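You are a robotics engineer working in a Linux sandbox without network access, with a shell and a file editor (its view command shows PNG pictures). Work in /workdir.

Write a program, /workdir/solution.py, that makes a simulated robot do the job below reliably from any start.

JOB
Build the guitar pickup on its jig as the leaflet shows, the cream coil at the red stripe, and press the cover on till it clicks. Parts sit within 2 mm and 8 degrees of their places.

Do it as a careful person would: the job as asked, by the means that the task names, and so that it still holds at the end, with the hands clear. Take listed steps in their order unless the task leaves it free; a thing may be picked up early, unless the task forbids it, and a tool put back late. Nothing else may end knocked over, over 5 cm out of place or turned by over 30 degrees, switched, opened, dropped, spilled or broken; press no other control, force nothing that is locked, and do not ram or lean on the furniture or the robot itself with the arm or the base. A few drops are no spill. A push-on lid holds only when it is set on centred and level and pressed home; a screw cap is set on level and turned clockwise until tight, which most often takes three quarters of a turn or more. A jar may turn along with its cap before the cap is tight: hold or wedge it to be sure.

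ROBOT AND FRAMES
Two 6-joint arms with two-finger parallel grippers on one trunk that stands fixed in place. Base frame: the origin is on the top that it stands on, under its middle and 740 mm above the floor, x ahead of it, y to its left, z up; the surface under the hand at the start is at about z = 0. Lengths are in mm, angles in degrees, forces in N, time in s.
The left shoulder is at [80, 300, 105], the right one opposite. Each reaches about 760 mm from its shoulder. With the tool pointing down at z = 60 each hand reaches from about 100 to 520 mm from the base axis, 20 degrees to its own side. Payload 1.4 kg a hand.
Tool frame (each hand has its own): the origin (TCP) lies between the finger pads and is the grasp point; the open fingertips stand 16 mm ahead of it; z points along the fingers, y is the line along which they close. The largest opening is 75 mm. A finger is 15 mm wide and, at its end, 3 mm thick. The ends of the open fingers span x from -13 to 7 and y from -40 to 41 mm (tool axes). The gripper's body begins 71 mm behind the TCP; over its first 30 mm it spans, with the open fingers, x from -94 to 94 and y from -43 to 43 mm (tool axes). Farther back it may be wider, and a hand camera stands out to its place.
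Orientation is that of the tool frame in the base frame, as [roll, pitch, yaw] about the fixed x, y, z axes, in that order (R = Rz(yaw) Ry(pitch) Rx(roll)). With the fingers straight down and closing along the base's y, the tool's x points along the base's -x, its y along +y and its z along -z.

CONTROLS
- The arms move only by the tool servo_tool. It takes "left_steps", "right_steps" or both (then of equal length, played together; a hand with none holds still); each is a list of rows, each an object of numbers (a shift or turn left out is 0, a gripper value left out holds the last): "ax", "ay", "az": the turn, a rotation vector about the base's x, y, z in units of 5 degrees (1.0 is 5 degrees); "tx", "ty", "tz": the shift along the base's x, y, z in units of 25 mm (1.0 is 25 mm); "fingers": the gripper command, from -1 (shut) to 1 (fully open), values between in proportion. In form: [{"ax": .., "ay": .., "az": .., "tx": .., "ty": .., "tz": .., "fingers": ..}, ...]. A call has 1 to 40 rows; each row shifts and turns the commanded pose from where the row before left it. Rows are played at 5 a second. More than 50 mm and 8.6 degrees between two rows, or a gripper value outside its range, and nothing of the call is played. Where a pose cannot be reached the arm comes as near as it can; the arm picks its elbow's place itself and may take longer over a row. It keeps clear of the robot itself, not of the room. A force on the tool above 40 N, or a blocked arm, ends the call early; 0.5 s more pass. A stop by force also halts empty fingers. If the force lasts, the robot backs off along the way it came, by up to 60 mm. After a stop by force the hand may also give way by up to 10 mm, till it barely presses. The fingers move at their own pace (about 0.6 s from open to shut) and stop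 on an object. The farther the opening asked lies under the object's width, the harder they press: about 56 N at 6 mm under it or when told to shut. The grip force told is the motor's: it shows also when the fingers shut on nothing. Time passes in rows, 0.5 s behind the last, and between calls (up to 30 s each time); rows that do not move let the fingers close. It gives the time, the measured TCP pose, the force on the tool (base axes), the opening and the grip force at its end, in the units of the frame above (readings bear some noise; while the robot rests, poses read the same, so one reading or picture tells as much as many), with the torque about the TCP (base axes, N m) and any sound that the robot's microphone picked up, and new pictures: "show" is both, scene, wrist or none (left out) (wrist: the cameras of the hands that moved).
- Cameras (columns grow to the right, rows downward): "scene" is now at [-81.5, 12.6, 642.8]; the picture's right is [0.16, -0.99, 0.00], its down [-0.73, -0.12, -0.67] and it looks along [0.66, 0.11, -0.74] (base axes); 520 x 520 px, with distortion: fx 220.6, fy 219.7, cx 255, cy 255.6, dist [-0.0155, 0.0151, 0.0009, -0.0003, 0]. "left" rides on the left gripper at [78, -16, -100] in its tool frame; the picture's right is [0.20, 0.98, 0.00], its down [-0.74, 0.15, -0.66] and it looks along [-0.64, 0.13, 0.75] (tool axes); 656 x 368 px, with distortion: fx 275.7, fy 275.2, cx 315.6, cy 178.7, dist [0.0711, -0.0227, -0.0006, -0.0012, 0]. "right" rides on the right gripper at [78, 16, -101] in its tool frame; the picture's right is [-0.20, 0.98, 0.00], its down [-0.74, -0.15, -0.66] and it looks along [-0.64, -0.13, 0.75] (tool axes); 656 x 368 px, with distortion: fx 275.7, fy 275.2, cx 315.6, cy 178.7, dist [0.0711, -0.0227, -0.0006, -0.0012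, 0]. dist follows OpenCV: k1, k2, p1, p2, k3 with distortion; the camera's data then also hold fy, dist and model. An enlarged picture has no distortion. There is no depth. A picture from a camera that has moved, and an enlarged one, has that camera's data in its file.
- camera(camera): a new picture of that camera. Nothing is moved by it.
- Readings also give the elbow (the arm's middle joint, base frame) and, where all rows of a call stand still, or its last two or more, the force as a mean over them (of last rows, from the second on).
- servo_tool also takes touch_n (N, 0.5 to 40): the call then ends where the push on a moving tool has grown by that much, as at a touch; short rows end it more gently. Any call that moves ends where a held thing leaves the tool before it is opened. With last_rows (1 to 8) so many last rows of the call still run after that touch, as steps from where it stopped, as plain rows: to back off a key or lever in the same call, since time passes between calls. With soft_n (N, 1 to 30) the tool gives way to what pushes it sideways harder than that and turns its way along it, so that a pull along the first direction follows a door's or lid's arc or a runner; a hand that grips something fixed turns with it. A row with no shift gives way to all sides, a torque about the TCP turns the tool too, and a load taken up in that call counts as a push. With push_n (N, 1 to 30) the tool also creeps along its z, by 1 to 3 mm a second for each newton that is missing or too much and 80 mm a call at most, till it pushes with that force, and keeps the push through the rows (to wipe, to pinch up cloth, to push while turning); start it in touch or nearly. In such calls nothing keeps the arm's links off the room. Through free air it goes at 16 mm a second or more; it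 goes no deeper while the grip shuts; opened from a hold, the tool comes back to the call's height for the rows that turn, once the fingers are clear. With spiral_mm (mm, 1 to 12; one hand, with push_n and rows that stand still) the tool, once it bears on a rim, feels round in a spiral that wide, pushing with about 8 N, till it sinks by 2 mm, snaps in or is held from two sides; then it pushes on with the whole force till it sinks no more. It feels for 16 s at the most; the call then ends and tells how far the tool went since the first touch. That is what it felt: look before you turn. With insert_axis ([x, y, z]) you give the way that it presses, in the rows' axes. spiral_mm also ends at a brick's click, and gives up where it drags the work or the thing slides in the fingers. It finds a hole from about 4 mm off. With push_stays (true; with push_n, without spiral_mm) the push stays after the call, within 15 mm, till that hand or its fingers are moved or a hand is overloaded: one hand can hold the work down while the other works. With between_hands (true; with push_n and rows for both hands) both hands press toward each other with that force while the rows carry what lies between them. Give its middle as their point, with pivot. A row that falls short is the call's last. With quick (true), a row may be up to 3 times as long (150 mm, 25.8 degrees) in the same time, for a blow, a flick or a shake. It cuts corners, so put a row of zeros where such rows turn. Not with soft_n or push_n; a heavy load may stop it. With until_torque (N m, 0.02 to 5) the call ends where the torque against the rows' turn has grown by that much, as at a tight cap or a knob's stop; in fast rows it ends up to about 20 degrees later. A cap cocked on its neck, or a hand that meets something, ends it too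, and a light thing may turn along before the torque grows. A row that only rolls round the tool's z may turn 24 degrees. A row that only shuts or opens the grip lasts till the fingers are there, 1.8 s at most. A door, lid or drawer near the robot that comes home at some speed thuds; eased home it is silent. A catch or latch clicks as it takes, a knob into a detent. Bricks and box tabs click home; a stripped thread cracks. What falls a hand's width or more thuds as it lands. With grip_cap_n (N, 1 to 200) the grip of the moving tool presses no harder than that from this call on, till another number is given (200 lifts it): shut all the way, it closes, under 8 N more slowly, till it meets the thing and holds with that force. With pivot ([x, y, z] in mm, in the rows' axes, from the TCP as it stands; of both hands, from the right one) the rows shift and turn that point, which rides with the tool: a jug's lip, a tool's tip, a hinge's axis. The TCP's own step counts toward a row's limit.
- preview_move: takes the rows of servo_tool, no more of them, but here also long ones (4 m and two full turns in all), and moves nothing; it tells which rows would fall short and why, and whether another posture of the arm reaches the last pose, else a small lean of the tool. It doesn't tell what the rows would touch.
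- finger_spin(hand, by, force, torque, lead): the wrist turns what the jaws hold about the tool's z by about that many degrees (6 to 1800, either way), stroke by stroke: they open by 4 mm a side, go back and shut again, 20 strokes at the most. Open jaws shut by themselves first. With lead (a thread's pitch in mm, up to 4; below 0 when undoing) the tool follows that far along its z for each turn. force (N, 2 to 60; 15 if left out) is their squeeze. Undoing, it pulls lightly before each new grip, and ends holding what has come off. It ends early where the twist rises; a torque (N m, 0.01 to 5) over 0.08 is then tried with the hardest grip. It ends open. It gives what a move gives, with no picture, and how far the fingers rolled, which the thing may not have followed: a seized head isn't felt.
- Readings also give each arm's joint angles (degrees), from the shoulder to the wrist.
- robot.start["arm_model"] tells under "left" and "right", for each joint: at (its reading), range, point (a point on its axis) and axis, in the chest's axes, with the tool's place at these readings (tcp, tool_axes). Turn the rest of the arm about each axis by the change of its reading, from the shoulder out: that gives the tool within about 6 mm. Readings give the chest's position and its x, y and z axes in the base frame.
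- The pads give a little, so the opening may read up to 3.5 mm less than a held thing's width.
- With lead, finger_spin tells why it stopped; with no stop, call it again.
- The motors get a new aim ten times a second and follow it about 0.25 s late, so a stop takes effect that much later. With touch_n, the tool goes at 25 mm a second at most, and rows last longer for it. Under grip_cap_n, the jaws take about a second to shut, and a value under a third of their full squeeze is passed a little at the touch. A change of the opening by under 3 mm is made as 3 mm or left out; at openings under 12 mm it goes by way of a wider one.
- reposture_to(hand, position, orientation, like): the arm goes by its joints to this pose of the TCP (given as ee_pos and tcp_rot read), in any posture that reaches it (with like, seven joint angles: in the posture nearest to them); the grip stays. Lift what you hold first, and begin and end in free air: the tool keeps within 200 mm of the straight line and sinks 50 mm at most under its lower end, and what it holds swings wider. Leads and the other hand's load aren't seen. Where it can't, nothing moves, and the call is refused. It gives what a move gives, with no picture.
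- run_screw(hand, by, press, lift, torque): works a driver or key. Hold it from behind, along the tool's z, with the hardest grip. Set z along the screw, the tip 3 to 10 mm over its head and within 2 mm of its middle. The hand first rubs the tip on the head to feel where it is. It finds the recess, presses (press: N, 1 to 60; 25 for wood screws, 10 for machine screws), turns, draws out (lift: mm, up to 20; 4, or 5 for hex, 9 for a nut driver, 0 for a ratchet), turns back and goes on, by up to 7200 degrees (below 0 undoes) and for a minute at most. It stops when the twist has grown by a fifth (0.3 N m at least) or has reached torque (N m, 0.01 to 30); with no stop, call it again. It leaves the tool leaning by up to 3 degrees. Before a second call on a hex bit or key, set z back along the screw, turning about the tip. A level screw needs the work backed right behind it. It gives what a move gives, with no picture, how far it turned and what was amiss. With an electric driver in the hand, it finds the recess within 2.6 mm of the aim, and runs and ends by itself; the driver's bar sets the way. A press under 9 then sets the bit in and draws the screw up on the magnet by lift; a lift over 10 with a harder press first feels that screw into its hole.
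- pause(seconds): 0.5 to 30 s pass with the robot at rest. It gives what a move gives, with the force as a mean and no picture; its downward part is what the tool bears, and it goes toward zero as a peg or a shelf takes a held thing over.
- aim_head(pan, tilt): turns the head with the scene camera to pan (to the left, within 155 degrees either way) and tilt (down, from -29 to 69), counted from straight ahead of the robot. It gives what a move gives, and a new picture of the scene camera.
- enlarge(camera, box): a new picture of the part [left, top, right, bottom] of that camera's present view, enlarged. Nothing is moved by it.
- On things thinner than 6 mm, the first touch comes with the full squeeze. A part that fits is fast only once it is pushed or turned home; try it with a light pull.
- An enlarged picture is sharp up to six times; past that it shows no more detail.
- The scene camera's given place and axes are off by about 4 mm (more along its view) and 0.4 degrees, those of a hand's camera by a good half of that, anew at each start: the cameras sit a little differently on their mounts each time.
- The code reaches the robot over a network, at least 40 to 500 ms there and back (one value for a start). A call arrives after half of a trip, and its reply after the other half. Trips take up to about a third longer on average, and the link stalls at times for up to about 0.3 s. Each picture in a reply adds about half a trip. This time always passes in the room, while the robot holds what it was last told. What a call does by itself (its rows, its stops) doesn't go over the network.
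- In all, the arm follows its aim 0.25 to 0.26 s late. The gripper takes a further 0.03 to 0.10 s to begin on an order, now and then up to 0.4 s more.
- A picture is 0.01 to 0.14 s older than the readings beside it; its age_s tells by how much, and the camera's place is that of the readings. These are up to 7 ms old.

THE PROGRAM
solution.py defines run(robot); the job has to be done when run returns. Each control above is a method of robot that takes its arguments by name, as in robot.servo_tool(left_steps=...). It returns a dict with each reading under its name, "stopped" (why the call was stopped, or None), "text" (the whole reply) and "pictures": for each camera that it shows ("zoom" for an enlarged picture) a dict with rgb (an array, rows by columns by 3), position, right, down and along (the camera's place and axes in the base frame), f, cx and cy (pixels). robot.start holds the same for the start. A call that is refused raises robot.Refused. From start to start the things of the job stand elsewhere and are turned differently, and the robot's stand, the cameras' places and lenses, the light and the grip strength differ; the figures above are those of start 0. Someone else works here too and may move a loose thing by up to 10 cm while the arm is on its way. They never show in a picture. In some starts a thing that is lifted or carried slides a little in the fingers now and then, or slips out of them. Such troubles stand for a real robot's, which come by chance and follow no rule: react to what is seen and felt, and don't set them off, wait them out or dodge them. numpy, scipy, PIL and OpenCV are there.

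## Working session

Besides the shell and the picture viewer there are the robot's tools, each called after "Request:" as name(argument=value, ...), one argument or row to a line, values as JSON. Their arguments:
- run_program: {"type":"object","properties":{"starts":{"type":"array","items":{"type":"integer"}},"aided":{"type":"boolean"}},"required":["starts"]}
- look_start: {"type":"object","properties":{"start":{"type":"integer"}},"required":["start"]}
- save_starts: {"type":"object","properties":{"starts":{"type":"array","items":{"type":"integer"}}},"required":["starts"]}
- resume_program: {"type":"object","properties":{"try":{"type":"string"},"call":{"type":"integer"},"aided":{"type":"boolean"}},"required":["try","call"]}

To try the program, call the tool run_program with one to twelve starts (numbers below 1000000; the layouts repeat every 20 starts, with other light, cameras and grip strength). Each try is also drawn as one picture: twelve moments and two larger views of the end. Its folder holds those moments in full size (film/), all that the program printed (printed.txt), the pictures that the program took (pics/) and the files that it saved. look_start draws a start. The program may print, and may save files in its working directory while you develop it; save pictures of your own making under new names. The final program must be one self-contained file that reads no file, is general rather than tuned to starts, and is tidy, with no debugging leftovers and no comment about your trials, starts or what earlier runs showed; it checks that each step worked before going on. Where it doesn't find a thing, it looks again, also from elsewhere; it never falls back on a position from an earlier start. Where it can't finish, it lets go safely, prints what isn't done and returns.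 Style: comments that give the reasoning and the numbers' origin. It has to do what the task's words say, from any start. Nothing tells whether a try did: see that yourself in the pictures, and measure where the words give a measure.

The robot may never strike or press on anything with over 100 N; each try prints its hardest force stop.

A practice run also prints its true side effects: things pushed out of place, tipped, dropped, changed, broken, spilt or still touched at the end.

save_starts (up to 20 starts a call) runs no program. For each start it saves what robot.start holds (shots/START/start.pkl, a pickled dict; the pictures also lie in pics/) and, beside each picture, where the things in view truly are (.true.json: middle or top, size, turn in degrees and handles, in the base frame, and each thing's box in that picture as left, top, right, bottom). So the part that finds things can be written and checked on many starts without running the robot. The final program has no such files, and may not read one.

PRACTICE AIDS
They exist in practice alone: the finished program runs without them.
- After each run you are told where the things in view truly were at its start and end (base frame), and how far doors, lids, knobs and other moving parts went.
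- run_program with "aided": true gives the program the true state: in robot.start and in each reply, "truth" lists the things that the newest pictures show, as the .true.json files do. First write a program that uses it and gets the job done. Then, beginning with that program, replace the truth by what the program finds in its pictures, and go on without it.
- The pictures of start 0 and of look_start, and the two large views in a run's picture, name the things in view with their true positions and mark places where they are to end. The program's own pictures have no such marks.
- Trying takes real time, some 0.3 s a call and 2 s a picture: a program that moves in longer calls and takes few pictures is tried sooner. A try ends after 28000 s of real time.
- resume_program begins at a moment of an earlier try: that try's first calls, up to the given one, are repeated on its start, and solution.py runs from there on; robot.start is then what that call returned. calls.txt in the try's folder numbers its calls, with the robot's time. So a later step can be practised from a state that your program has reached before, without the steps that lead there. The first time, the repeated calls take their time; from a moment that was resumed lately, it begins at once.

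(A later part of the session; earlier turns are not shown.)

```bash
cd /workdir; sed -n 331,604p dev/src/i_job.py; cat dev/src/j_run.py dev/head.txt dev/build.py
```

```text
        band = course.arm.band.copy()
        for _ in range(6):
            left = course.height() - height
            if abs(left) < within:
                return
            course.go(height + (1.6 - within) * (left > 4), pace=0.6)
        course.arm.band = band   # something bears, which is no friction to be learned

    def bear_down(self, course):
        """Goes down slowly, aiming 3.5 mm under the goal, till the part bears on something."""
        for k in range(4):
            before = course.height()
            course.go(-3.5, pace=0.4, learn=False)
            if course.height() < -0.3 or k and before - course.height() < 0.4:
                break

    # ------------------------------------------------------------ taking and placing

    def take(self, part, grip):
        """Closes the hand, which hovers over the part, on it."""
        arm = grip.arm
        # A lying pole's highlight would draw a loose fit aside.
        shift = 0.35 if part.kind is POLE and abs(part.T[2, 2]) < 0.5 else 0.7
        part.cov = spread(shift, 0.5, 1.0, 0.15) if lies_flat(part.T) else spread(shift, 1.5, 1.0, 0.5)
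        course, fits = Course(arm, lambda: (TIPS, part.T @ grip.link @ TIPS), 25), []

        def look(least=280):
            return self.look(arm, np.r_[part.corners(), carry(part.T @ grip.link, [TIP * EZ])], least, [part])

        def watch():
            """The part's fit stays about as good as it was, unless the part is moved or knocked over."""
            fit = look()
            if fit.count[part] > 15:
                fits.append(fit.share[part])
                if fits[-1] < max(0.6 * max(fits), 0.25 * (part.kind is not POLE)):
                    raise Trouble("the part is no longer there")

        depth = part.corners()[:, 2].max() - course.poses()[1][2, 3]
        for _ in range(3):
            if not self.steer(course, depth + 7, 0, 0.9, 2.5, watch):
                raise Trouble("the hand does not come over the part")
            self.settle(course, 0, grip.slack)
            watch()
            self.settle(course, 0, grip.slack + 0.3)
            if course.correction(0, 2.5, 6)[0] < 1 and course.height() < grip.slack + 1:
                break
            log('AGAIN')  #D
            course.go(depth + 8)
        else:
            raise Trouble("the fingers do not come down round the part")
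        arm.grip(0)
        log('  closed', arm.opening, grip.width)  #D
        # The pads give, so that the opening reads 1 to 2 mm under the width.
        if not max(1.5, grip.width - 3.5) < arm.opening < grip.width + 1.5:
            arm.grip(grip.opening)
            raise Trouble("the fingers have not closed on the part")
        part.T = arm.T @ grip.settled(part, inv(arm.T) @ part.T)
        part.cov = spread(0.4, 1.0, 1.0, 0.2)
        part.share, part.origin = look(200).share[part], part.T
        part.ride(arm)
        arm.held, arm.taken, arm.width = part, part.link, arm.opening
        log('  link', offset(part.link, inv(grip.link)), round(part.share, 2))  #D

    def bring(self, arm, goals, leniences):
        """Carries the held part over the best of the goals, and gives that."""
        part = arm.held
        for lenience in leniences:
            best = best_place(arm, part.kind, inv(part.link), arm.width + 1, goals, self.table.bodies(), lenience)
            if best:
                break
        else:
            raise Trouble("there is no way to set the part down")
        if lenience: log('LENIENT', lenience)  #D
        _, goal, alike = best
        arm.taken = part.link = part.link @ inv(alike)
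        self.travel(arm, arm.posture(goal @ inv(part.link)))
        return goal

    def release(self, arm):
        """Opens the fingers 2.5 mm to each side of the part and draws them up clear of it."""
        part, arm.held = arm.held, None
        part.ride(None)
        arm.grip(min(OPEN, arm.width + 6.5))
        if arm.adrift:
            arm.resync()
        # With one finger over the other, the part may have come to lie on the lower one.
        out = np.linalg.solve(arm.J, np.r_[-arm.T[:3, 2], 0, 0, 0])
        arm.nudge(22 * (out if abs(arm.T[2, 1]) > 0.3 else arm.rise(arm.q + arm.bias, TIPS)), pace=1.2, together=True)

    def set_aside(self, arm):
        part = arm.held
        goal = self.bring(arm, self.table.spare_places(part) + [(part.origin, 16)], (0, 1, 3, 50))
        log('ASIDE', goal[:3, 3], goal[2, :3])  #D
        self.look(arm)
        course = Course(arm, lambda: (part.link, goal), 0 if part.kind is POLE else 15)
        self.steer(course, 12, 0, 2.0, 3.0, lambda: self.look(arm))
        self.settle(course, 0.3, 1.0)
        self.release(arm)
        part.T, part.cov, part.checked = pose(levelled(goal[:3, :3]), part.p), spread(4, 1.5, 5, 2), False
        part.T = (Relief(self.table.resting([part])).landings(part, part.p + EZ) + [part.T])[0]

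    def place(self, arm, seat):
        """Sets the held part into its seat. One that comes to lie askew stays a loose part."""
        part = arm.held
        drop = self.bring(arm, seat.goals(), (0, 0.8, 1.6))[2, 3] - seat.T[2, 3]
        foot = at(z=part.shape.corners[:, 2].min())
        course = Course(arm, lambda: (part.link @ foot, seat.T @ foot), 0 if part.kind is POLE else part.kind.half[0])
        near = seat.supports()
        self.look(arm, None, 0, near)

        def look():
            return self.look(arm, np.r_[part.corners(), carry(seat.parent.part.T, rect(84, 36, 0))], 200, near)

        arm.clicked = False
        for _ in range(3):
            if not self.steer(course, seat.hover, seat.aim, seat.play, 2.0 if part.kind is POLE else 1.3, look):
                raise Trouble("the part does not come over its place")
            if seat.colour == "cream":
                part.colour = colour_of(self.view, part, self.screens)
                if not seat.takes(part):
                    raise Trouble("this is the other coil")
            if drop:
                self.settle(course, drop, 1.3)
            else:
                self.bear_down(course)
            arm.doubt += np.eye(6) * 0.15 ** 2
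            look()
            course.correction(drop, 1, 1)  #D
            if course.height() < seat.caught and (part.kind is not COVER or self.press(arm)):
                break
            log('NOT IN')  #D
            if arm.adrift:
                arm.resync()
            course.go(seat.hover + 1)
        else:
            raise Trouble("the part does not go in")
        if part.kind is COVER:   # the click has told that it is home
            part.T = seat.T
            self.table.accept(part, seat)
            return self.release(arm)
        self.release(arm)
        arm.grip(OPEN)   # narrow fingers can hide the part
        part.T = seat.T
        look()
        dump('placed', self, arm, part, seat)  #D
        if not self.locate(part, seat):
            raise Trouble("the part is not to be seen in its place")
        self.table.accept(part, seat)

    def press(self, arm):
        """Presses the held cover down, ever harder, till it clicks; a push fit takes 24 N at the most."""
        for force in (10, 20, 30):
            try:
                arm.adrift = True
                arm.play([arm.aim] * 8, push_n=force, push_stays=True)
            except Trouble:
                if not arm.clicked:
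                    raise
            if arm.clicked:
                break
        return arm.clicked

    # ------------------------------------------------------------ the whole job

    def source(self, seat):
        """The parts that may be for this seat. Where there are none, it looks ever harder."""
        board, jig = self.table.board_of(seat.kind).p, seat.T[:3, 3]
        while not (parts := self.table.candidates(seat)):
            log('SEARCH', seat.searches)  #D
            seat.searches += 1
            if seat.searches in (1, 3, 5):
                self.table.empty = self.table.empty if seat.searches < 5 else []
                self.survey(seat.kind if seat.searches > 1 else None)
            elif seat.searches in (2, 4):
                cells = cells_round(board, 1) if seat.searches == 2 else cells_round(jig, 1) + cells_round(board, 2)[9:]
                seat.searches -= not self.sweep(seat, cells)
            else:
                raise Impasse("no %s is to be found" % seat.name)
        return parts

    def choose(self, seat):
        """(part, grip, whether it goes straight to the seat) for the next move; no grip asks for a closer look.

        What has fallen on the jig comes first. Where no grip serves both for taking and for placing, the
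        part is only set aside in a better pose; where none takes it, its nearest neighbour is."""
        parts = self.table.intruders()[:1] or self.source(seat)
        options = [(part, True, 0) for part in parts if seat.takes(part) and (part.kind is POLE or abs(part.T[2, 2]) > 0.7)]
        options += [(part, False, 0) for part in parts + self.table.neighbours(parts[0])]
        for part, direct, lenience in options + [(part, False, by) for by in (0.8, 1.8) for part in parts]:
            goals = seat.goals() if direct else self.table.spare_places(part)
            grip = plan(self.arms, part, goals, self.table.bodies(), self.failed, lenience)
            if grip and part.kind is POLE and not part.checked and angle((part.T @ grip.link)[:3, 2], -EZ) > 20:
                return part, None, direct   # a board's edge may hide it from a leaning hand
            if grip or not (direct or part.checked):
                return part, grip, direct
        raise Trouble("no grip takes the " + seat.name)

    def fill(self, seat):
        """One move toward filling the seat."""
        part, grip, direct = self.choose(seat)
        before = part.T
        if grip:
            arm = grip.arm
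            log('grip', nm(part), part.p, part.T[2, :3], direct, arm.hand, 'cost %.1f' % grip.cost, grip.width, grip.opening, 'tool', (part.T @ grip.link)[:3, 1:3].T.ravel())  #D
            # A leaning hand sees the part only from back along its own axis.
            T = part.T @ grip.link
            q = arm.posture(T @ at(z=-60)) if angle(T[:3, 2], -EZ) > 12 else None
            self.failed.append(T)
            self.travel(arm, arm.posture(T) if q is None or arm.room(q) < 10 else q, grip.opening)
            self.failed.pop()
        elif not (arm := self.hover(part.p)):
            return self.table.strike(part)
        if not grip: log('NO GRIP; inspecting', part.p)  #D
        if not self.confirm(arm, part) or self.table.accept(part, seat) or not grip or direct and not seat.takes(part):
            return
        T = part.T @ grip.link
        if norm(offset(part.T, before)[3:]) > 8 or pose_cost(arm, T, grip.opening, self.table.bodies(), grip.lenience + 0.4) is None:
            log('REPLAN')  #D
            return
        self.failed.append(T)
        self.take(part, grip)
        self.failed.pop()
        self.astray = seat
        if direct:
            self.place(arm, seat)
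        else:
            self.set_aside(arm)
        self.astray = None

    def recover(self):
        """After trouble: sets down what a hand still holds, maps the table anew, and looks for a lost part on the jig."""
        for arm in self.arms:
            if arm.adrift:
                arm.resync()
            if arm.held and arm.holds():
                self.set_aside(arm)
            elif arm.held:
                self.table.loose.remove(arm.held)
                arm.held, self.table.empty = None, []
        if self.stale:
            self.survey()
        if self.astray:
            self.astray.searches = 1
            self.inspect(self.astray)
            self.astray = None

    def build(self):
        for arm in self.arms:
            arm.calibrate()
        self.recover()
        while seat := next((seat for seat in self.table.seats if not seat.part), None):
            log('==', self.table.seats.index(seat), seat.name, 'try', seat.tries, 'call', self.robot.n, 't', self.robot.t, 'cpu %d' % time.process_time())  #D
            save(self, 's%d_%d.pkl' % (self.table.seats.index(seat), seat.tries), self.robot)  #D
            seat.tries += 1
            if seat.tries > 20 or max(arm.time for arm in self.arms) > PATIENCE:
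                raise Impasse("the %s does not go into its place" % seat.name)
            try:
                self.recover()
                if not seat.part:
                    self.fill(seat)
            except Trouble as trouble:
                log('TROUBLE', trouble, 'call', self.robot.n)  #D
                self.stale = True

    def finish(self):
        """Sets down what is still held and folds both arms away."""
        for arm in self.arms * 3:
            try:
                if arm.held and arm.holds():
                    self.set_aside(arm)
                arm.held = None
                self.park(arm)
            except Trouble:
                continue
def run(robot):
    robot = Counting(robot)  #D
    job = Job(robot)
    try:
        job.build()
    except Impasse as why:
        print("Stopped: %s." % why)
    job.finish()
    missing = [seat.name for seat in job.table.seats if not seat.part]
    log('END', missing, robot.t, 'cpu %d' % time.process_time(), 'MB', __import__('resource').getrusage(0).ru_maxrss // 1024)  #D
    print("Not done: " + ", ".join(missing) if missing else "The pickup is built.")
"""Builds a guitar pickup on its jig, in the leaflet's order: baseplate, magnet, two spacers, the cream coil at the
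red stripe and the black one, six silver poles in the cream coil, six gold ones in the black, and the cover.

The scene camera maps the table by fitting edge models of the parts to its pictures. The arms' readings are
millimetres and degrees off, so the hand's camera finds the hand's true pose from the jig and the boards before
each fine move. Each part is looked at before it is taken, in the fingers and in its place; when a step fails, the
table is mapped anew and the step is tried again.
"""
import glob,re,sys
out=[open('/workdir/dev/head.txt').read().rstrip()]
for f in sorted(glob.glob('/workdir/dev/src/*.py')):
    out.append('\n'.join(l for l in open(f).read().rstrip().split('\n') if not l.endswith('#D')))
s=out[0]+'\n'+'\n\n\n'.join(out[1:])+'\n'
assert not re.search(r'\b(log|snap|dump|save|freeze)\(',s.replace('np.log(','')),re.findall(r'.*\b(?:log|snap|dump|save|freeze)\(.*',s)
compile(s,'solution.py','exec')
open(sys.argv[1] if len(sys.argv)>1 else '/workdir/solution.py','w').write(s);print(s.count('\n'),'lines')
```

```bash
cd /workdir; cat dev/src/d_arm.py dev/src/e_things.py
```

```text
# ---------------------------------------------------------------- an arm

JOINTS = [0, 1, 3, 4, 5, 6]   # the readings' third joint is a dummy
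BASE, SHOULDER, ELBOW, PITCH, YAW, ROLL = range(6)
OPEN = 75.0
MAST = np.array([10, 0])      # where the scene camera's mast stands


class Trouble(Exception):
    """A step did not work; the table has to be looked over before the next try."""


def tool_down(yaw=0.0, lean=0.0):
    """Fingers down, closing along the base's y turned by yaw; a lean above 0 lowers the camera."""
    return turn([0, 0, 180 + yaw]) @ turn([180, 0, 0]) @ turn([0, -lean, 0])


def row_of(d):
    return dict(zip(("tx", "ty", "tz", "ax", "ay", "az"), d / np.repeat([25, 5], 3)))


class Arm(Body):
    """One arm, driven joint by joint. T is the tool's true pose, as well as it is known.

    The true joint angles differ from the read ones by bias, which the hand's camera keeps up to date."""

    def __init__(self, robot, hand):
        super().__init__(np.eye(4))
        self.robot, self.hand = robot, hand
        model, chest = robot.start["arm_model"][hand], np.array(robot.start["chest position"]).round()
        self.axes = unit(np.array(model["axis"])[JOINTS])
        self.points = np.array(model["point"])[JOINTS] + chest
        self.zero, self.limits = np.array(model["at"])[JOINTS], np.array(model["range"])[JOINTS]
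        self.home = pose(Rotation.from_matrix(np.array(model["tool_axes"]).T).as_matrix(), model["tcp"] + chest)
        self.bias, self.doubt = np.zeros(6), np.eye(6) * 1.5 ** 2
        # The friction bands in degrees: [for a push, for a pulse][going up in angle, going down][joint].
        self.band = np.tile([[[0.7, 1.4, 0.9, 0.7, 0.7, 0.7]], [[0.8, 1.8, 1.0, 0.8, 0.8, 0.75]]], (1, 2, 1))
        self.fingers = [Body(np.eye(4), shape, self) for shape in FINGERS]
        self.palm = Body(np.eye(4), PALM, self)
        self.held, self.taken, self.width, self.pictures = None, None, 0.0, 0
        self.adrift, self.clicked = False, False
        self.q = np.array(robot.start[hand + "_joint angles"])[JOINTS]
        self.note(robot.start)
        self.aim = self.q.copy()
        self.lens = View(robot.start["pictures"][hand])
        self.told_mount = inv(self.chain(self.q)[0]) @ self.lens.told
        self.mount = self.told_mount

    def frames(self, q):
        """The tool's pose at these joint angles, and each joint's axis and a point on it."""
        T, axes, points = np.eye(4), [], []
        for axis, point, by in zip(self.axes, self.points, q - self.zero):
            axes.append(T[:3, :3] @ axis)
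            points.append(carry(T, point))
            R = turn(axis * by)
            T = T @ pose(R, point - R @ point)
        return T @ self.home, np.array(axes), np.array(points)

    def chain(self, q):
        """The tool's pose at these joint angles, and its nudge per degree of each joint."""
        T, axes, points = self.frames(q)
        return T, np.r_[np.radians(cross(axes, T[:3, 3] - points)).T, axes.T]

    def solve(self, T, q):
        """The joint angles near q that give pose T, or None."""
        for _ in range(25):
            now, J = self.chain(q)
            step = np.linalg.lstsq(J, offset(T, now), rcond=1e-5)[0]
            q = q + step * min(1.0, 25 / max(np.abs(step).max(), 1e-9))
            if np.abs(step).max() < 2e-3:
                return q if norm(offset(T, now)) < 0.1 else None
        return None

    def posture(self, T, margin=3.0):
        """True joint angles for pose T with the elbow up and that margin to all limits, or None."""
        out = T[:2, 3] - self.points[BASE, :2]
        q = np.array([np.degrees(np.arctan2(out[1], out[0])) * self.axes[BASE, 2], 20, 90, 60, 90, 0])
        now, J = self.chain(q)
        q[5] = np.clip(offset(T, now)[3:] @ J[3:, 5], -150, 150)
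        q = self.solve(T, q)
        if q is None or np.minimum(q - self.bias - self.limits[:, 0], self.limits[:, 1] - q + self.bias).min() < margin:
            return None
        return q

    def room(self, q):
        """How far the arm is from where the robot would stop it, to keep clear of its upper arm, its column and
        the camera's mast. The distances were fitted to what preview_move allows; they hold for the read angles."""
        T, _, points = self.frames(q - self.bias)
        upper, column = points[[SHOULDER, ELBOW]], points[BASE] * [1, 1, 0] + np.outer((0, 70), EZ)
        body, nose, camera, tcp = carry(T, [(-44, 0, -50), (-44, 0, 0), (78, self.mount[1, 3], -160), (0, 0, 0)])
        return min(beside(body, *upper) - 115, beside(nose, *upper) - 92, beside(camera, *upper) - 77,
                   beside(body, *column) - 146, beside(tcp, *column) - 96, norm(body[:2] - MAST) - 146,
                   beside(MAST, *points[[ELBOW, PITCH], :2]) - 120)

    def note(self, reply):
        """Takes a reply's readings. The pose is read finer than the joint angles, so they come from it."""
        h, before = self.hand, self.q
        R = Rotation.from_euler("xyz", reply[h + "_tcp_rot"], degrees=True).as_matrix()
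        self.q = np.array(reply[h + "_joint angles"])[JOINTS]
        self.read(pose(R, reply[h + "_ee_pos"]))
        self.opening, self.time = reply[h + "_grip_width"], reply["t"]
        heard = " ".join(line for line in reply["text"].splitlines() if line.startswith("heard"))
        self.clicked |= "snap" in heard or "click" in heard
        if heard: log('HEARD', heard)  #D
        for side, finger in zip(SIGNS, self.fingers):
            finger.link = at(y=side * max(self.opening, 0) / 2)
        # The bias drifts with the posture; the readings are good to 0.06 degrees; the base's gears have play.
        gone = np.abs(self.q - before)
        self.doubt += np.eye(6) * (min(0.012 * gone.max(), 0.6) ** 2 + 0.05 ** 2)
        self.doubt[BASE, BASE] += (0.3 * (gone[BASE] > 0.15) + min(0.012 * gone[BASE], 0.6)) ** 2
        return reply

    def read(self, T):
        q = self.solve(T, self.q)
        self.q = self.q if q is None else q
        self.T, self.J = self.chain(self.q + self.bias)

    def play(self, aims, opening=None, **options):
        """One row for each of these joint aims, or more where a row would be too long."""
        rows, ends, todo = [], [self.aim], list(aims)[::-1]
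        while todo:
            d = offset(self.chain(todo[-1])[0], self.chain(ends[-1])[0])
            if norm(d[:3]) > 49 or norm(d[3:]) > 8.5:
                todo.append((todo[-1] + ends[-1]) / 2)
            else:
                ends.append(np.array(todo.pop()))
                rows.append(row_of(d))
        if opening is not None:
            rows[0]["fingers"] = 2 * opening / OPEN - 1
        for k in range(0, len(rows), 40):
            reply = self.note(self.robot.servo_tool(**{self.hand + "_steps": rows[k:k + 40]}, **options))
            self.aim = ends[min(k + 40, len(rows))]
            # Friction leaves a joint 3 degrees off at the most; more means that the robot has held it back.
            if reply["stopped"]:
                log('STOPPED', reply['stopped'], self.opening, reply[self.hand + '_force'], self.q - self.aim)  #D
                self.resync()
                raise Trouble(reply["stopped"])
            if np.abs(self.q - self.aim).max() > 5 and not self.adrift:
                log('ASTRAY', self.q, self.q - self.aim, self.room(self.q + self.bias))  #D
                # Rows may not get it out again, so it goes back by its joints, some rows along the way it came.
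                self.resync(ends[max(0, norm(np.array(ends) - self.q).argmin() - 4)])
                raise Trouble("the arm has not followed")
        if self.held and not self.holds():
            raise Trouble("the part has slipped out")
        return reply

    def holds(self):
        return self.opening > self.width / 2

    def steps(self, a, b, shift=35.0, spin=7.5):
        """Joint aims from a to b, about that many mm and degrees apart at the most."""
        d = self.chain((a + b) / 2)[1] @ (b - a)
        n = int(max(1, np.ceil(max(norm(d[:3]) / shift, norm(d[3:]) / spin, np.abs(b - a).max() / 11))))
        return [a + (b - a) * k / n for k in range(1, n + 1)]

    def resync(self, back=None):
        """A stopped call leaves the motors' aim unknown. An absolute move sets it, to the present posture
        unless one to go back to is given and can be reached."""
        for q in [back] * (back is not None) + [self.q]:
            T, self.aim = self.chain(q)[0], q.copy()
            angles = Rotation.from_matrix(T[:3, :3]).as_euler("xyz", degrees=True)
            try:
                self.note(self.robot.reposture_to(hand=self.hand, position=T[:3, 3].tolist(),
                                                  orientation=angles.tolist(), like=np.insert(q, 2, 0).tolist()))
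            except self.robot.Refused:
                log('RESYNC REFUSED')  #D
                self.adrift = True
            else:
                self.adrift = False
                return

    def lead(self, way, brief=False):
        """How far the aim has to lead each joint, the way that it is to go, before friction lets go."""
        return np.sign(way) * self.band[np.broadcast_to(brief, 6).astype(int), (way < 0).astype(int), range(6)]

    def follow(self, path, opening=None):
        """Goes through these true joint angles, with the aim leading by most of the friction."""
        aims, before = [], self.q
        for q in path:
            q = q - self.bias
            way = np.where(np.abs(q - before) > 0.3, q - before, 0)
            aims += [step + 0.8 * self.lead(way) for step in self.steps(before, q)]
            before = q
        return self.play(aims + [aims[-1], before], opening)

    def nudge(self, dq, pace=0.8, learn=True, together=False):
        """Moves the joints by dq, pace degrees a row. A joint follows a brief pulse by half of what exceeds
        its friction band and a longer push by all of it; the bands are learned from what nudges achieve."""
        q, brief = self.q, np.abs(dq) < 0.55
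        if together:
            brief[:] = brief.all()
        # A joint that is to stay keeps its aim, or it would creep on under its load.
        start, lead = np.where(dq, q, self.aim), self.lead(dq, brief)
        end = start + dq + (dq != 0) * (self.band[0, 0] - self.band[0, 1]) / 2
        n = 0 if brief.all() else int(np.ceil(np.abs(dq).max() / pace))
        aims = [start + ~brief * (lead + dq * min(1, k / n)) for k in range(1, n + 2) if n]
        if dq[brief].any():
            aims.append(np.where(brief, start + lead + 2 * dq, end))
        reply = self.play(aims + [end])
        short = (dq - (self.q - q)) * np.sign(dq) * np.where(brief, 2, 1)
        for j in np.flatnonzero(dq) if learn else ():
            k = int(brief[j]), int(dq[j] < 0), j
            self.band[k] = np.clip(self.band[k] + np.clip(0.5 * short[j], -0.3, 0.3), 0.2, 3.0 if j == SHOULDER else 2.0)
        log('   nudge', dq, 'got', self.q - q);note_band(self, q, dq, brief, lead, learn)  #D
        return reply

    def grip(self, opening, **options):
        return self.play([self.aim] * 3, opening, **options)

    def trust(self, cov):
        """Takes over the pose T that a picture has corrected, with its covariance."""
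        q = self.solve(self.T, self.q + self.bias)
        if q is not None:
            back = np.linalg.inv(self.J)
            self.bias, self.doubt = q - self.q, 2 * back @ cov @ back.T
        self.T, self.J = self.chain(self.q + self.bias)

    def rise(self, q, link=np.eye(4)):
        """Joint steps that lift a point of the hand by 1 mm. The shoulder does it alone where its arc is
        steep, for the other joints then stay stuck and the path is known; else the wrist helps. Close to
        the base the shoulder has no lever, and the hand backs off along its own axis."""
        T, J = self.chain(q)
        J = np.r_[J[:3] + np.radians(cross(J[3:].T, T[:3, :3] @ link[:3, 3])).T, J[3:]]
        out = (T[:3, 3] - self.points[BASE]) * [1, 1, 0]
        radial, v = unit(out) @ J[:3], np.zeros(6)
        if norm(out) < 140:
            team = [SHOULDER, ELBOW, PITCH]
            v[team] = np.linalg.solve([radial[team], J[2, team], np.ones(3)], [unit(out) @ T[:3, 2] / T[2, 2], 1, 0])
        else:
            team, slope = [SHOULDER, PITCH], radial[SHOULDER] / J[2, SHOULDER]
            v[team] = np.linalg.solve([radial[team], J[2, team]], [slope if abs(slope) < 0.33 else 0, 1])
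        return np.where(np.abs(v) < 1e-6, 0, v)

    def picture(self, points=None, least=110):
        """An enlarged picture round these points; all of the view without any."""
        self.lens.T = self.T @ self.mount
        view = View(self.robot.enlarge(camera=self.hand, box=self.lens.box(points, least))["pictures"]["zoom"])
        # Where the camera is told to sit on the hand is averaged, for each reading is noisy by 0.3 mm.
        self.pictures += 1
        told = inv(self.chain(self.q)[0]) @ view.told
        self.told_mount = nudged(self.told_mount, offset(told, self.told_mount) / min(self.pictures + 1, 25))
        self.read(view.told @ inv(self.told_mount))
        view.carrier, view.link = self, self.mount
        return view

    def calibrate(self):
        """Finds how the camera sits on the hand (off by 2.5 mm, 0.25 degrees) from the open fingers."""
        view = self.picture(carry(self.T, np.r_[rect(30, 96, -12, x=-9), rect(14, 90, TIP + 4)]))
        fit = seek(view, view, spread(2.5, 0.25), self.fingers, ())
        self.mount = view.link
        log('mount', self.hand, offset(self.mount, self.told_mount), [round(fit.share[f], 2) for f in self.fingers])  #D
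        return min(fit.share[finger] for finger in self.fingers) > 0.4
# ---------------------------------------------------------------- kinds of things

HALF_TURNS = [at(), at(yaw=180)]
FLIP = pose(turn([180, 0, 0]))
ANY_SIDE_UP = HALF_TURNS + [T @ FLIP for T in HALF_TURNS]
UPRIGHT, SIDEWAYS, OVERTURNED = [(0, 0, 0)], [(90, 0, 0), (-90, 0, 0)], [(180, 0, 0)]
PROPPED = [(17, 0, 0), (-17, 0, 0), (0, 17, 0), (0, -17, 0)]   # with one side or end on a board's edge


def rests(*groups, step=6, span=180):
    """For each group, the orientations of a thing that is tipped by one of its turns and then faces any way."""
    return [[turn(yaw * EZ) @ turn(face) for face in faces for yaw in range(0, span, step)] for faces in groups]


class Kind:
    """What is the same for all things of a kind.

    rests are the orientations that it is looked for in, and alike the turns that leave it looking the
    same. box is the part that the fingers may take (sizes, and the height of its top), grips are the
    axes that they may close along with a cost for each, and depths how far down they go, the best first."""

    def __init__(self, shape, rests, alike=(np.eye(4),), box=None, grips=(), depths=(), colours=(None,)):
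        self.shape, self.rests, self.alike, self.grips, self.depths = shape, rests, alike, grips, depths
        self.colours = colours
        if box:
            self.half = np.array(box[:3]) / 2
            self.middle = (box[3] - self.half[2]) * EZ


def bar(length, width, height, depths, colour):
    return Kind(Shape(1.0).block(length, width, -height / 2, height / 2), rests(UPRIGHT, SIDEWAYS[:1], PROPPED[2:]),
                ANY_SIDE_UP, (length, width, height, height / 2), ((1, 0), (0, 3), (2, 0.5)), depths, [colour])


JIG, COIL_BOARD, POLE_BOARD = (Kind(shape, rests(UPRIGHT, span=360))
                               for shape in (jig_shape(), coil_board_shape(), pole_board_shape()))
BASEPLATE = Kind(baseplate_shape(), rests(UPRIGHT, PROPPED, OVERTURNED), HALF_TURNS,
                 (68, 36, 6.8, 1.9), ((1, 0), (0, 4)), (9, 6.5, 4.5))
MAGNET = bar(58, 12.3, 5.85, (4.0, 3.0), "grey")
SPACER = bar(56, 4, 5.85, (3.2, 2.6), "wood")
BOBBIN = Kind(bobbin_shape(), rests(UPRIGHT, PROPPED, SIDEWAYS[:1]), ANY_SIDE_UP,
              (66.7, 17.3, 11.04, 5.52), ((0, 0), (1, 0.5), (2, 0.5)), (14.5, 10.3, 8, 5), ("cream", "black"))
COVER = Kind(cover_shape(), rests(UPRIGHT, PROPPED, SIDEWAYS + OVERTURNED), HALF_TURNS,
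             (71, 39, 19.54, 9.77), ((1, 0), (2, 0.5), (0, 6)), (10, 6.5, 4))
POLE = Kind(pole_shape(), [[np.eye(3)]] + rests(SIDEWAYS[:1], step=12) + rests([(27, 0, 0)], step=30, span=360),
            [at(yaw=yaw) @ T for yaw in range(0, 360, 15) for T in (at(), FLIP)],
            (4.76, 4.76, 18, 9), ((1, 0), (2, 2)), (6, 8, 4.2), ("silver", "gold"))


class Thing(Body):
    """A thing on the table. cov is how well its pose is known, sure how certainly it is there at all, and
    checked whether a hand's camera has seen it. A steady one serves as a landmark."""

    def __init__(self, kind, T, steady=False):
        super().__init__(T, kind.shape)
        self.kind, self.steady, self.colour, self.sure, self.checked = kind, steady, None, 1.0, False
        self.cov, self.share = spread(2.5, 0.7, 3, 0.4), 0.0


class Seat:
    """Where a part belongs: at link on its parent.

    The part waits hover mm over its seat, clear of its neighbours, till its way down is true within
    play mm at the height aim, where it first has to fit. Below the height caught it is sure to have
    entered. drops are the heights over the seat at which it may be let go, each with a cost."""

    def __init__(self, name, kind, colour, parent, link, hover=0, aim=0, play=0, caught=0, drops=((0, 0),)):
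        self.name, self.kind, self.colour, self.parent, self.link = name, kind, colour, parent, link
        self.hover, self.aim, self.play, self.caught, self.drops = hover, aim, play, caught, drops
        self.part, self.tries, self.searches = None, 0, 0

    @property
    def T(self):
        return self.parent.part.T @ self.link

    def supports(self):
        """The parts under this seat."""
        return [seat.part for seat in (self.parent, self.parent.parent) if seat and not seat.part.steady]

    def goals(self):
        return [(raised(self.T, drop), cost) for drop, cost in self.drops]

    def error(self, part):
        """How far the part is from sitting here: (mm, degrees)."""
        poses = [part.T @ T for T in part.kind.alike]
        tilt = min(angle(T[:3, 2], self.T[:3, 2]) if part.kind is POLE else norm(offset(T, self.T)[3:]) for T in poses)
        return norm(part.p - self.T[:3, 3]), tilt

    def takes(self, part):
        """Only a close look tells the colour of a doubtful sighting."""
        return part.kind is self.kind and (self.colour in (None, part.colour) or part.sure < LIKELY and not part.checked)

    def holds(self, part):
        """The task allows 2 mm and 8 degrees; the rest is left for the error of the measurement."""
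        return np.all(np.less(self.error(part), (1.4, 5)))


def seats_on(jig):
    """The seats in the leaflet's order. Each play is about half of what the lead-ins catch."""
    root = Seat("jig", JIG, None, None, at())
    root.part = jig
    # The plate rests on the jig's block; its legs meet the block 9.6 mm above that, its ears the pins at 5.7.
    plate = Seat("baseplate", BASEPLATE, None, root, at(z=33.2), 13, 5.5, 0.65, 3.5)
    # The bars pass the brass pins (10.75 mm high) and are caught by studs (2.1 mm high).
    seats = [plate, Seat("magnet", MAGNET, "grey", plate, at(z=2.93), 13, 1.5, 0.6, 1.4)]
    # Only the studs' side of a spacer's slot (12.25 to 16.85) has a lead-in, so the aim leans that way.
    seats += [Seat("spacer", SPACER, "wood", plate, at(y=14.45 * k, z=2.93), 13, 1.7, 0.4, 1.0) for k in SIGNS]
    # The pins' points stand 4.9 mm over the bars that the coils lie on. The way down bends toward the
    # robot, so the near coil goes first; the black one is then whichever coil is left.
    coils = [Seat(name, BOBBIN, colour, plate, at(y=y, z=11.4), 14, 4, 0.5, 3.0)
             for name, colour, y in (("cream coil", "cream", -9), ("black coil", None, 9))]
    seats += coils
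    # A pole stands on the plate, 16.9 mm under the mouth of its hole; once it is in, it slides down.
    for metal, coil in zip(POLE.colours, coils):
        seats += [Seat(metal + " pole", POLE, metal, coil, at(x=x, z=-2.4), 21, 16.0, 0.38, 15.9,
                       ((12, 0), (13.7, 1.5))) for x in HOLES]
    # The cover's rim comes to lie on the coils; its foot passes them from 18.7 mm up, the plate's rim from 3.7.
    return seats + [Seat("cover", COVER, None, plate, at(z=8.8), 23, 17, 0.45, 5.0)]
```

```bash
cd /workdir; cat dev/src/f_plan.py dev/src/b_parts.py
```

```text
# ---------------------------------------------------------------- choosing a grip

def finger_points(side):
    """Points round one finger, closer together toward its tip."""
    out = []
    for back in (0, 2, 4.5, 7, 10, 14, 19, 27, 36, 60, 87):
        width, thick = 11 + 0.92 * back, np.interp(back, (0, 27.3, 36.5, 87), (3.2, 8.15, 11.7, 28))
        for x in FINGER_EDGE - np.linspace(0, width, int(width / (2.2 + back / 12)) + 2):
            out += [(x, side * y, TIP - back) for y in (0.4, thick)]
    return np.array(out)


FINGER_POINTS = [finger_points(side) for side in SIGNS]
# The gripper's body as the manual gives it, the wrist behind it, and the camera's box on either side.
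BULK = np.array([(x, y, -71.0) for x in np.linspace(-94, 8, 9) for y in np.linspace(-48, 48, 9)]
                + [(x, y, z) for x in (-94, -44, 8) for y in (-48, 0, 48) for z in (-101, -160, -240)]
                + [(x, y, z) for x in (62, 78, 94) for y in np.linspace(-30, 30, 6) for z in (-85, -115)])
TIPS = at(z=TIP)


def hand_points(opening):
    """Points on the hand, and how much room each needs beyond the fingertips' own: errors of 1.5 degrees
    grow with the distance from the tips, and the bulk's points lie far apart."""
    X = np.concatenate([P + side * opening / 2 * EY for side, P in zip(SIGNS, FINGER_POINTS)] + [BULK])
    need = 0.026 * norm(X * [1, 0, 1] - TIP * EZ)
    need[-len(BULK):] += 4
    return X, need


def clearance(X, bodies):
    """Distance of points from the table and the bodies."""
    return np.min([X[:, 2]] + [body.gap(X) for body in bodies], axis=0)


def pose_cost(arm, T, opening, bodies, lenience=0.0):
    """What it costs to come down to this pose of the tool, or None where that can't be done."""
    X, need = hand_points(opening)
    need -= lenience
    if (clearance(carry(T, X), bodies) - need).min() < 0:
        return None
    q = arm.posture(T)
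    if q is None or q[ELBOW] < 14 or (own := arm.room(q)) < -5 * lenience:
        return None
    # The way in is checked from 1.5 mm up, so that the surface under the tips doesn't count as tight.
    v = arm.rise(q, TIPS)
    room = min((clearance(carry(arm.chain(q + h * v)[0], X), bodies) - need).min() for h in (1.5, 8, 18))
    if room < 0.5:
        return None
    to_limits = np.minimum(q - arm.limits[:, 0], arm.limits[:, 1] - q)
    # A stretched arm has the most friction, and the wrist has to follow the shoulder near the base.
    return (2 * max(0, 1.9 - room) + 0.4 * max(0, 15 - own) + 0.25 * np.maximum(0, 12 - to_limits).sum()
            + 0.05 * max(0, 50 - q[ELBOW]) + 0.004 * abs(q[ROLL]))


class Grip:
    """A way to take a part: the tool's pose on it (link), its width there, and the opening on the way."""

    def __init__(self, link, width, opening, depth, cost):
        self.link, self.width, self.opening, self.cost = link, width, opening, cost
        self.slack = float(np.clip(depth / 4, 0.8, 1.5))   # by how much the depth may be missed
        self.arm, self.lenience = None, 0.0

    def settled(self, part, link):
        """The part's pose in the tool, once the closing pads have centred it and turned it to lie flat."""
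        R, middle = link[:3, :3], carry(link, part.kind.middle)
        if part.kind is POLE:
            R = turn(np.degrees(cross(R[:, 2], unit(R[:, 2] * [1, 0, 1])))) @ R
        elif self.width < 60:   # a coil's round ends leave it as it is
            R = turn(np.degrees(cross(R @ self.link[:3, 1], EY))) @ R
        return pose(R, middle * [1, 0, 1] - R @ part.kind.middle)


LEANS = (0, 8, -8, 16, -16, 24, -24, 30, -30, 35, -35, 40)


def grips_of(part):
    """The ways to take the part as it lies, the handiest first."""
    kind, out = part.kind, []
    R = part.T[:3, :3]
    frames = [R]
    if kind in (MAGNET, SPACER) and not lies_flat(R) and abs(R[2, 0]) < 0.1:
        frames.insert(0, levelled(R))   # the closing pads right a bar that has rolled
    if kind is POLE:
        across = unit(cross(R[:, 2], EZ)) if abs(R[2, 2]) < 0.999 else EY
        R = np.c_[cross(across, R[:, 2]), across, R[:, 2]]
        frames = [R @ turn(yaw * EZ) for yaw in range(0, 180, 15)] if abs(R[2, 2]) > 0.7 else [R]
    middle = carry(part.T, kind.middle)
    for R, (axis, axis_cost), side in itertools.product(frames, kind.grips, SIGNS):
        top = int(np.abs(R[2]).argmax())
        if axis == top or abs(R[2, axis]) > 0.55:
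            continue
        up, y = R[:, top] * np.sign(R[2, top]), side * R[:, axis]
        x = cross(y, -up)
        width, height, length = 2 * kind.half[[axis, top, 3 - axis - top]]
        depths = [d for d in kind.depths if d < height + 5 * (kind is BASEPLATE)]
        if kind is BOBBIN and (axis, top) == (0, 1):   # round ends squirt out of pads that end above their middle
            depths = depths[:1]
        # Along a part that is short the tips may stand off its middle a little, along a long one more.
        shifts = (0, 3, -3) if length < 17.5 else (0, 3, -3, 6, -6) if length < 30 else (0, 10, -10)
        best = -2 if length < 5 else 0   # a standing pole shows best from near the fingers' straight edge
        for lean, (k, depth), shift, spare in itertools.product(LEANS, enumerate(depths), shifts, (3.5, 2)):
            tool = np.c_[x, y, -up] @ turn([0, -lean, 0])
            # With a lean, one corner of the tip is the lowest: that goes to the depth, nearer the middle.
            corner = FINGER_EDGE * np.clip(lean / 16, -1, 1)
            low = middle + up * (height / 2 - depth) + x * (shift + 0.5 * corner + best * (not shift))
            p = low - tool @ [corner, 0, TIP] + up * (FINGER_EDGE - abs(corner)) * abs(np.sin(np.radians(lean)))
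            cost = axis_cost + abs(lean) / 16 + (lean / 35) ** 2 + 0.7 * k + abs(shift) / 3 + (3.5 - spare) / 2
            out.append(Grip(inv(part.T) @ pose(tool, p), width, min(OPEN, width + 2 * spare), depth, cost))
    return sorted(out, key=lambda grip: grip.cost)


def best_place(arm, kind, link, width, goals, bodies, lenience=0.0):
    """(cost, goal, the goal's like pose) of the best way to set down a part that the tool holds at link."""
    best = None
    for goal, extra in goals:
        if best and best[0] <= extra + 0.3:
            break
        for alike in kind.alike:
            T = goal @ alike @ link
            cost = pose_cost(arm, T, width + 3, bodies, lenience) if T[2, 2] < -0.45 else None
            if cost is not None:
                cost += extra + angle(T[:3, 2], -EZ) / 30
                if best is None or cost < best[0]:
                    best = cost, goal, alike
    return best


def plan(arms, part, goals, bodies, failed, lenience=0.0):
    """The best grip with which some arm takes the part and sets it down at one of the goals, or None.

    goals are (pose, cost), the cheapest first. Grips like the failed poses of the tool cost more."""
    best, least, good = None, np.inf, 0
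    others = [body for body in bodies if body is not part]
    arms = [arm for arm in arms if norm((part.p - arm.points[BASE])[:2]) < 620]
    for grip in grips_of(part):
        if grip.cost > least or good >= 10:
            break
        if not any((goal @ alike @ grip.link)[2, 2] < -0.45 for goal, _ in goals for alike in part.kind.alike[:4]):
            continue
        T = part.T @ grip.link
        repeats = sum(norm(d[:3]) < 8 and norm(d[3:]) < 20 for d in (offset(T, other) for other in failed))
        for arm in arms:
            cost = pose_cost(arm, T, grip.opening, others + [part], lenience)
            if cost is None or (cost := cost + grip.cost + 2 * repeats ** 2) >= least:
                continue
            if part.kind is POLE and not lies_flat(part.T):   # a leaning pole falls at the lightest touch
                cost += 3 * (pose_cost(arm, T, grip.opening, others + [part], -2) is None)
            place = best_place(arm, part.kind, grip.link, grip.width, goals, others, lenience)
            if place:
                good += not repeats
                if cost + place[0] < least:
                    best, least, grip.arm, grip.lenience = grip, cost + place[0], arm, lenience
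    return best
# ---------------------------------------------------------------- the parts
# All sizes were measured by fitting these models to close pictures taken from several sides.
# x runs along a part's length and z up; the jig's red stripe is on its -y side.

SIGNS = (1, -1)
CORNERS = list(itertools.product(SIGNS, SIGNS))
GREY, WOOD, GREEN, RED = range(8, 12)   # a view's colour maps come after its eight edge maps


def jig_shape():
    s = Shape(2.0)
    s.body(rect(124, 75.4, 0), rect(124, 75.4, 13), rect(122.6, 74, 13.65), skip=(0,), weight=0.4)
    s.block(104, 51.8, 13.65, 21.7)
    s.body(rect(64.6, 29.5, 21.7), rect(64.6, 29.5, 30.7), rect(62.5, 27.4, 32))
    s.mark(rect(90, 8.3, 13.75, y=-31.75), weight=0.5)
    s.paint(rect(85, 3, 13.65, y=-31.75), RED).paint(rect(99, 47, 21.7), WOOD)
    s.paint(rect(112, 55, 13.65, y=2.5)[[0, 1, 2, 1, 0, 3]], GREY)
    for k in SIGNS:
        s.body(*(circle(r, z, 39 * k, n=12) for r, z in ((1.3, 21.7), (1.3, 26), (0.4, 28.1))))
    return s


def board_shape():
    s = Shape(3.0).block(189, 169, 0, BOARD_TOP, skip=(0,), weight=0.3).mark(rect(180, 160, BOARD_TOP))
    s.paint(rect(174, 154, BOARD_TOP), GREEN).paint(rect(184.5, 164.5, BOARD_TOP), WOOD)
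    return s.paint(rect(199, 179, 0), GREY)


def coil_board_shape():
    s = board_shape()
    for length, width, top, x, y in ((54, 20, 27.6, -40, 45), (36, 8, 20, 45, 45),
                                     (30, 8.6, 20, 45, -5), (30, 8.6, 20, 45, -50)):
        s.block(length, width, BOARD_TOP, top, x, y, skip=(0,))
    for y in (-5, -50):   # the spacers' blocks tell which way round the board lies
        s.paint(rect(26, 2, 20, x=45, y=y), WOOD).paint(rect(26, 2, BOARD_TOP, x=-45, y=y), GREEN)
    return s


def pole_board_shape():
    s = board_shape()
    s.body(rect(164, 72, BOARD_TOP, 3.3, y=-35.5), rect(164, 72, 20.1, 3.3, y=-35.5))
    s.paint(rect(158, 66, 20.1, y=-35.5), WOOD).paint(rect(170, 78, BOARD_TOP, y=-35.5), GREEN)
    for x, y in RACK_HOLES:
        s.mark(circle(2.68, 20.1, x, y, 8), weight=3)
    return s


def baseplate_shape():
    """The origin is on the plate's upper face."""
    s = Shape(1.2).block(68, 36.1, -1.2, 0, weight=0)
    ear = np.array([(32.8, -6), (41, -6), (42.4, -5.4), (43, -4), (43, 4), (42.4, 5.4), (41, 6), (32.8, 6)])

    def stud(length, width, taper, x, y):
        s.body(rect(length, width, 0, x=x, y=y), rect(length - taper, width - taper, 2.1, x=x, y=y), weight=0.4)

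    for k in SIGNS:
        s.block(48, 1.2, 0, 1.9, y=17.45 * k, skip=(0,), weight=0.6)
        s.block(60, 1, -4.9, -1.2, y=17.5 * k, skip=(1,), weight=0.6)
        s.block(1.2, 12, -10.8, -1.2, x=33.4 * k, skip=(1,))
        s.body(*(np.c_[k * ear, np.full(8, z)] for z in (-10.8, -9.6)))
        s.mark(circle(1.65, -9.6, 39 * k, n=12), weight=2)
        stud(2.15, 8.2, 1.3, 30.4 * k, 0)
        s.line(np.array([34 * k, -18, 0]), np.array([34 * k, 18, 0]), EZ, k * EX)
    for a, b in CORNERS:
        # Between the corners the plate's side is flush with the rim and the skirt, and shows no edge.
        s.line(np.array([24 * a, 17.9 * b, 0]), np.array([34 * a, 17.9 * b, 0]), EZ, b * EY, 0.6)
        s.body(*(circle(r, z, 20 * a, 9 * b, 12) for r, z in ((1.1, 0), (1.1, 8.7), (0.33, 10.75))), weight=1.5)
        stud(3.7, 5.7, 1.9, 10 * a, 9.4 * b)
        stud(2.35, 3.5, 1.3, 29.5 * a, 14.75 * b)
    return s


def bobbin_shape():
    s = Shape(1.2)
    s.body(stadium(66.7, 17.3, 4.05), stadium(66.7, 17.3, 5.52))
    s.body(stadium(66.7, 17.3, -5.52), stadium(66.7, 17.3, -4.05))
    s.body(stadium(65.5, 16.1, -4.05), stadium(65.5, 16.1, 4.05), weight=0.4)
    for side in SIGNS:
        for x in HOLES:
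            s.mark(circle(2.54, 5.52 * side, x, n=14), side * EZ)
        for k in SIGNS:
            s.mark(circle(1.33, 5.52 * side, 20 * k, n=8), side * EZ)
    return s


def cover_shape():
    """A frame: its outline gives the edges, its four walls and its rim are the solids."""
    h = 9.77
    s = Shape(1.5).body(rect(71, 39, -h, 2.1), rect(71, 39, h, 2.1), solid=False)
    s.mark(rect(63, 32, h, 6, n=7))
    foot = rect(69, 37, -h)
    for a, b in zip(foot, np.roll(foot, -1, 0)):
        s.line(a, b, *[cross(EZ, unit(b - a))] * 2, weight=0.5)
    for k in SIGNS:
        s.block(69, 1, -h, h, y=19 * k, weight=0).block(1, 37, -h, h, x=35 * k, weight=0)
        s.block(69, 3.5, h - 0.8, h, y=17.75 * k, weight=0).block(4, 37, h - 0.8, h, x=33.5 * k, weight=0)
    return s


def pole_shape():
    s = Shape(0.7).body(*(circle(r, z) for r, z in ((1.8, -9), (2.38, -8.38), (2.38, 8.38), (1.8, 9))))
    s.edges[np.abs(s.edges[:, 2]) < 8.3, 12] = 0.55   # its side mirrors what is round it, so its ends show best
    return s


def finger_shape(side):
    """In tool axes with the grip shut: a wedge whose edge is straight on the camera's side."""
    def ring(back, thick):
        far = FINGER_EDGE - 11 - 0.92 * min(back, 36.5)
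        return rect(FINGER_EDGE - far, thick - 0.4, TIP - back, x=(FINGER_EDGE + far) / 2, y=side * (thick + 0.4) / 2)
    s = Shape(1.0).body(ring(27.3, 8.15), ring(1, 3.35), ring(0, 2.6), skip=(0, 1))
    s.body(ring(36.5, 11.7), ring(27.3, 8.15), skip=(0, 1))
    return s.body(ring(87, 28), ring(36.5, 11.7), weight=0)


BOARD_TOP = 12.0
HOLES = 10.0 * (np.arange(6) - 2.5)
RACK_HOLES = list(itertools.product(2.6 * HOLES, (-55.5, -15.5)))
TIP = 16.0            # the fingertips, along the tool's z
FINGER_EDGE = 5.5     # the fingers' straight edge, along the tool's x
FINGERS = [finger_shape(side) for side in SIGNS]
PALM = Shape(1.0).block(100, 190, -110, -66, x=-44, weight=0)   # the gripper's body, as far as it hides things
```

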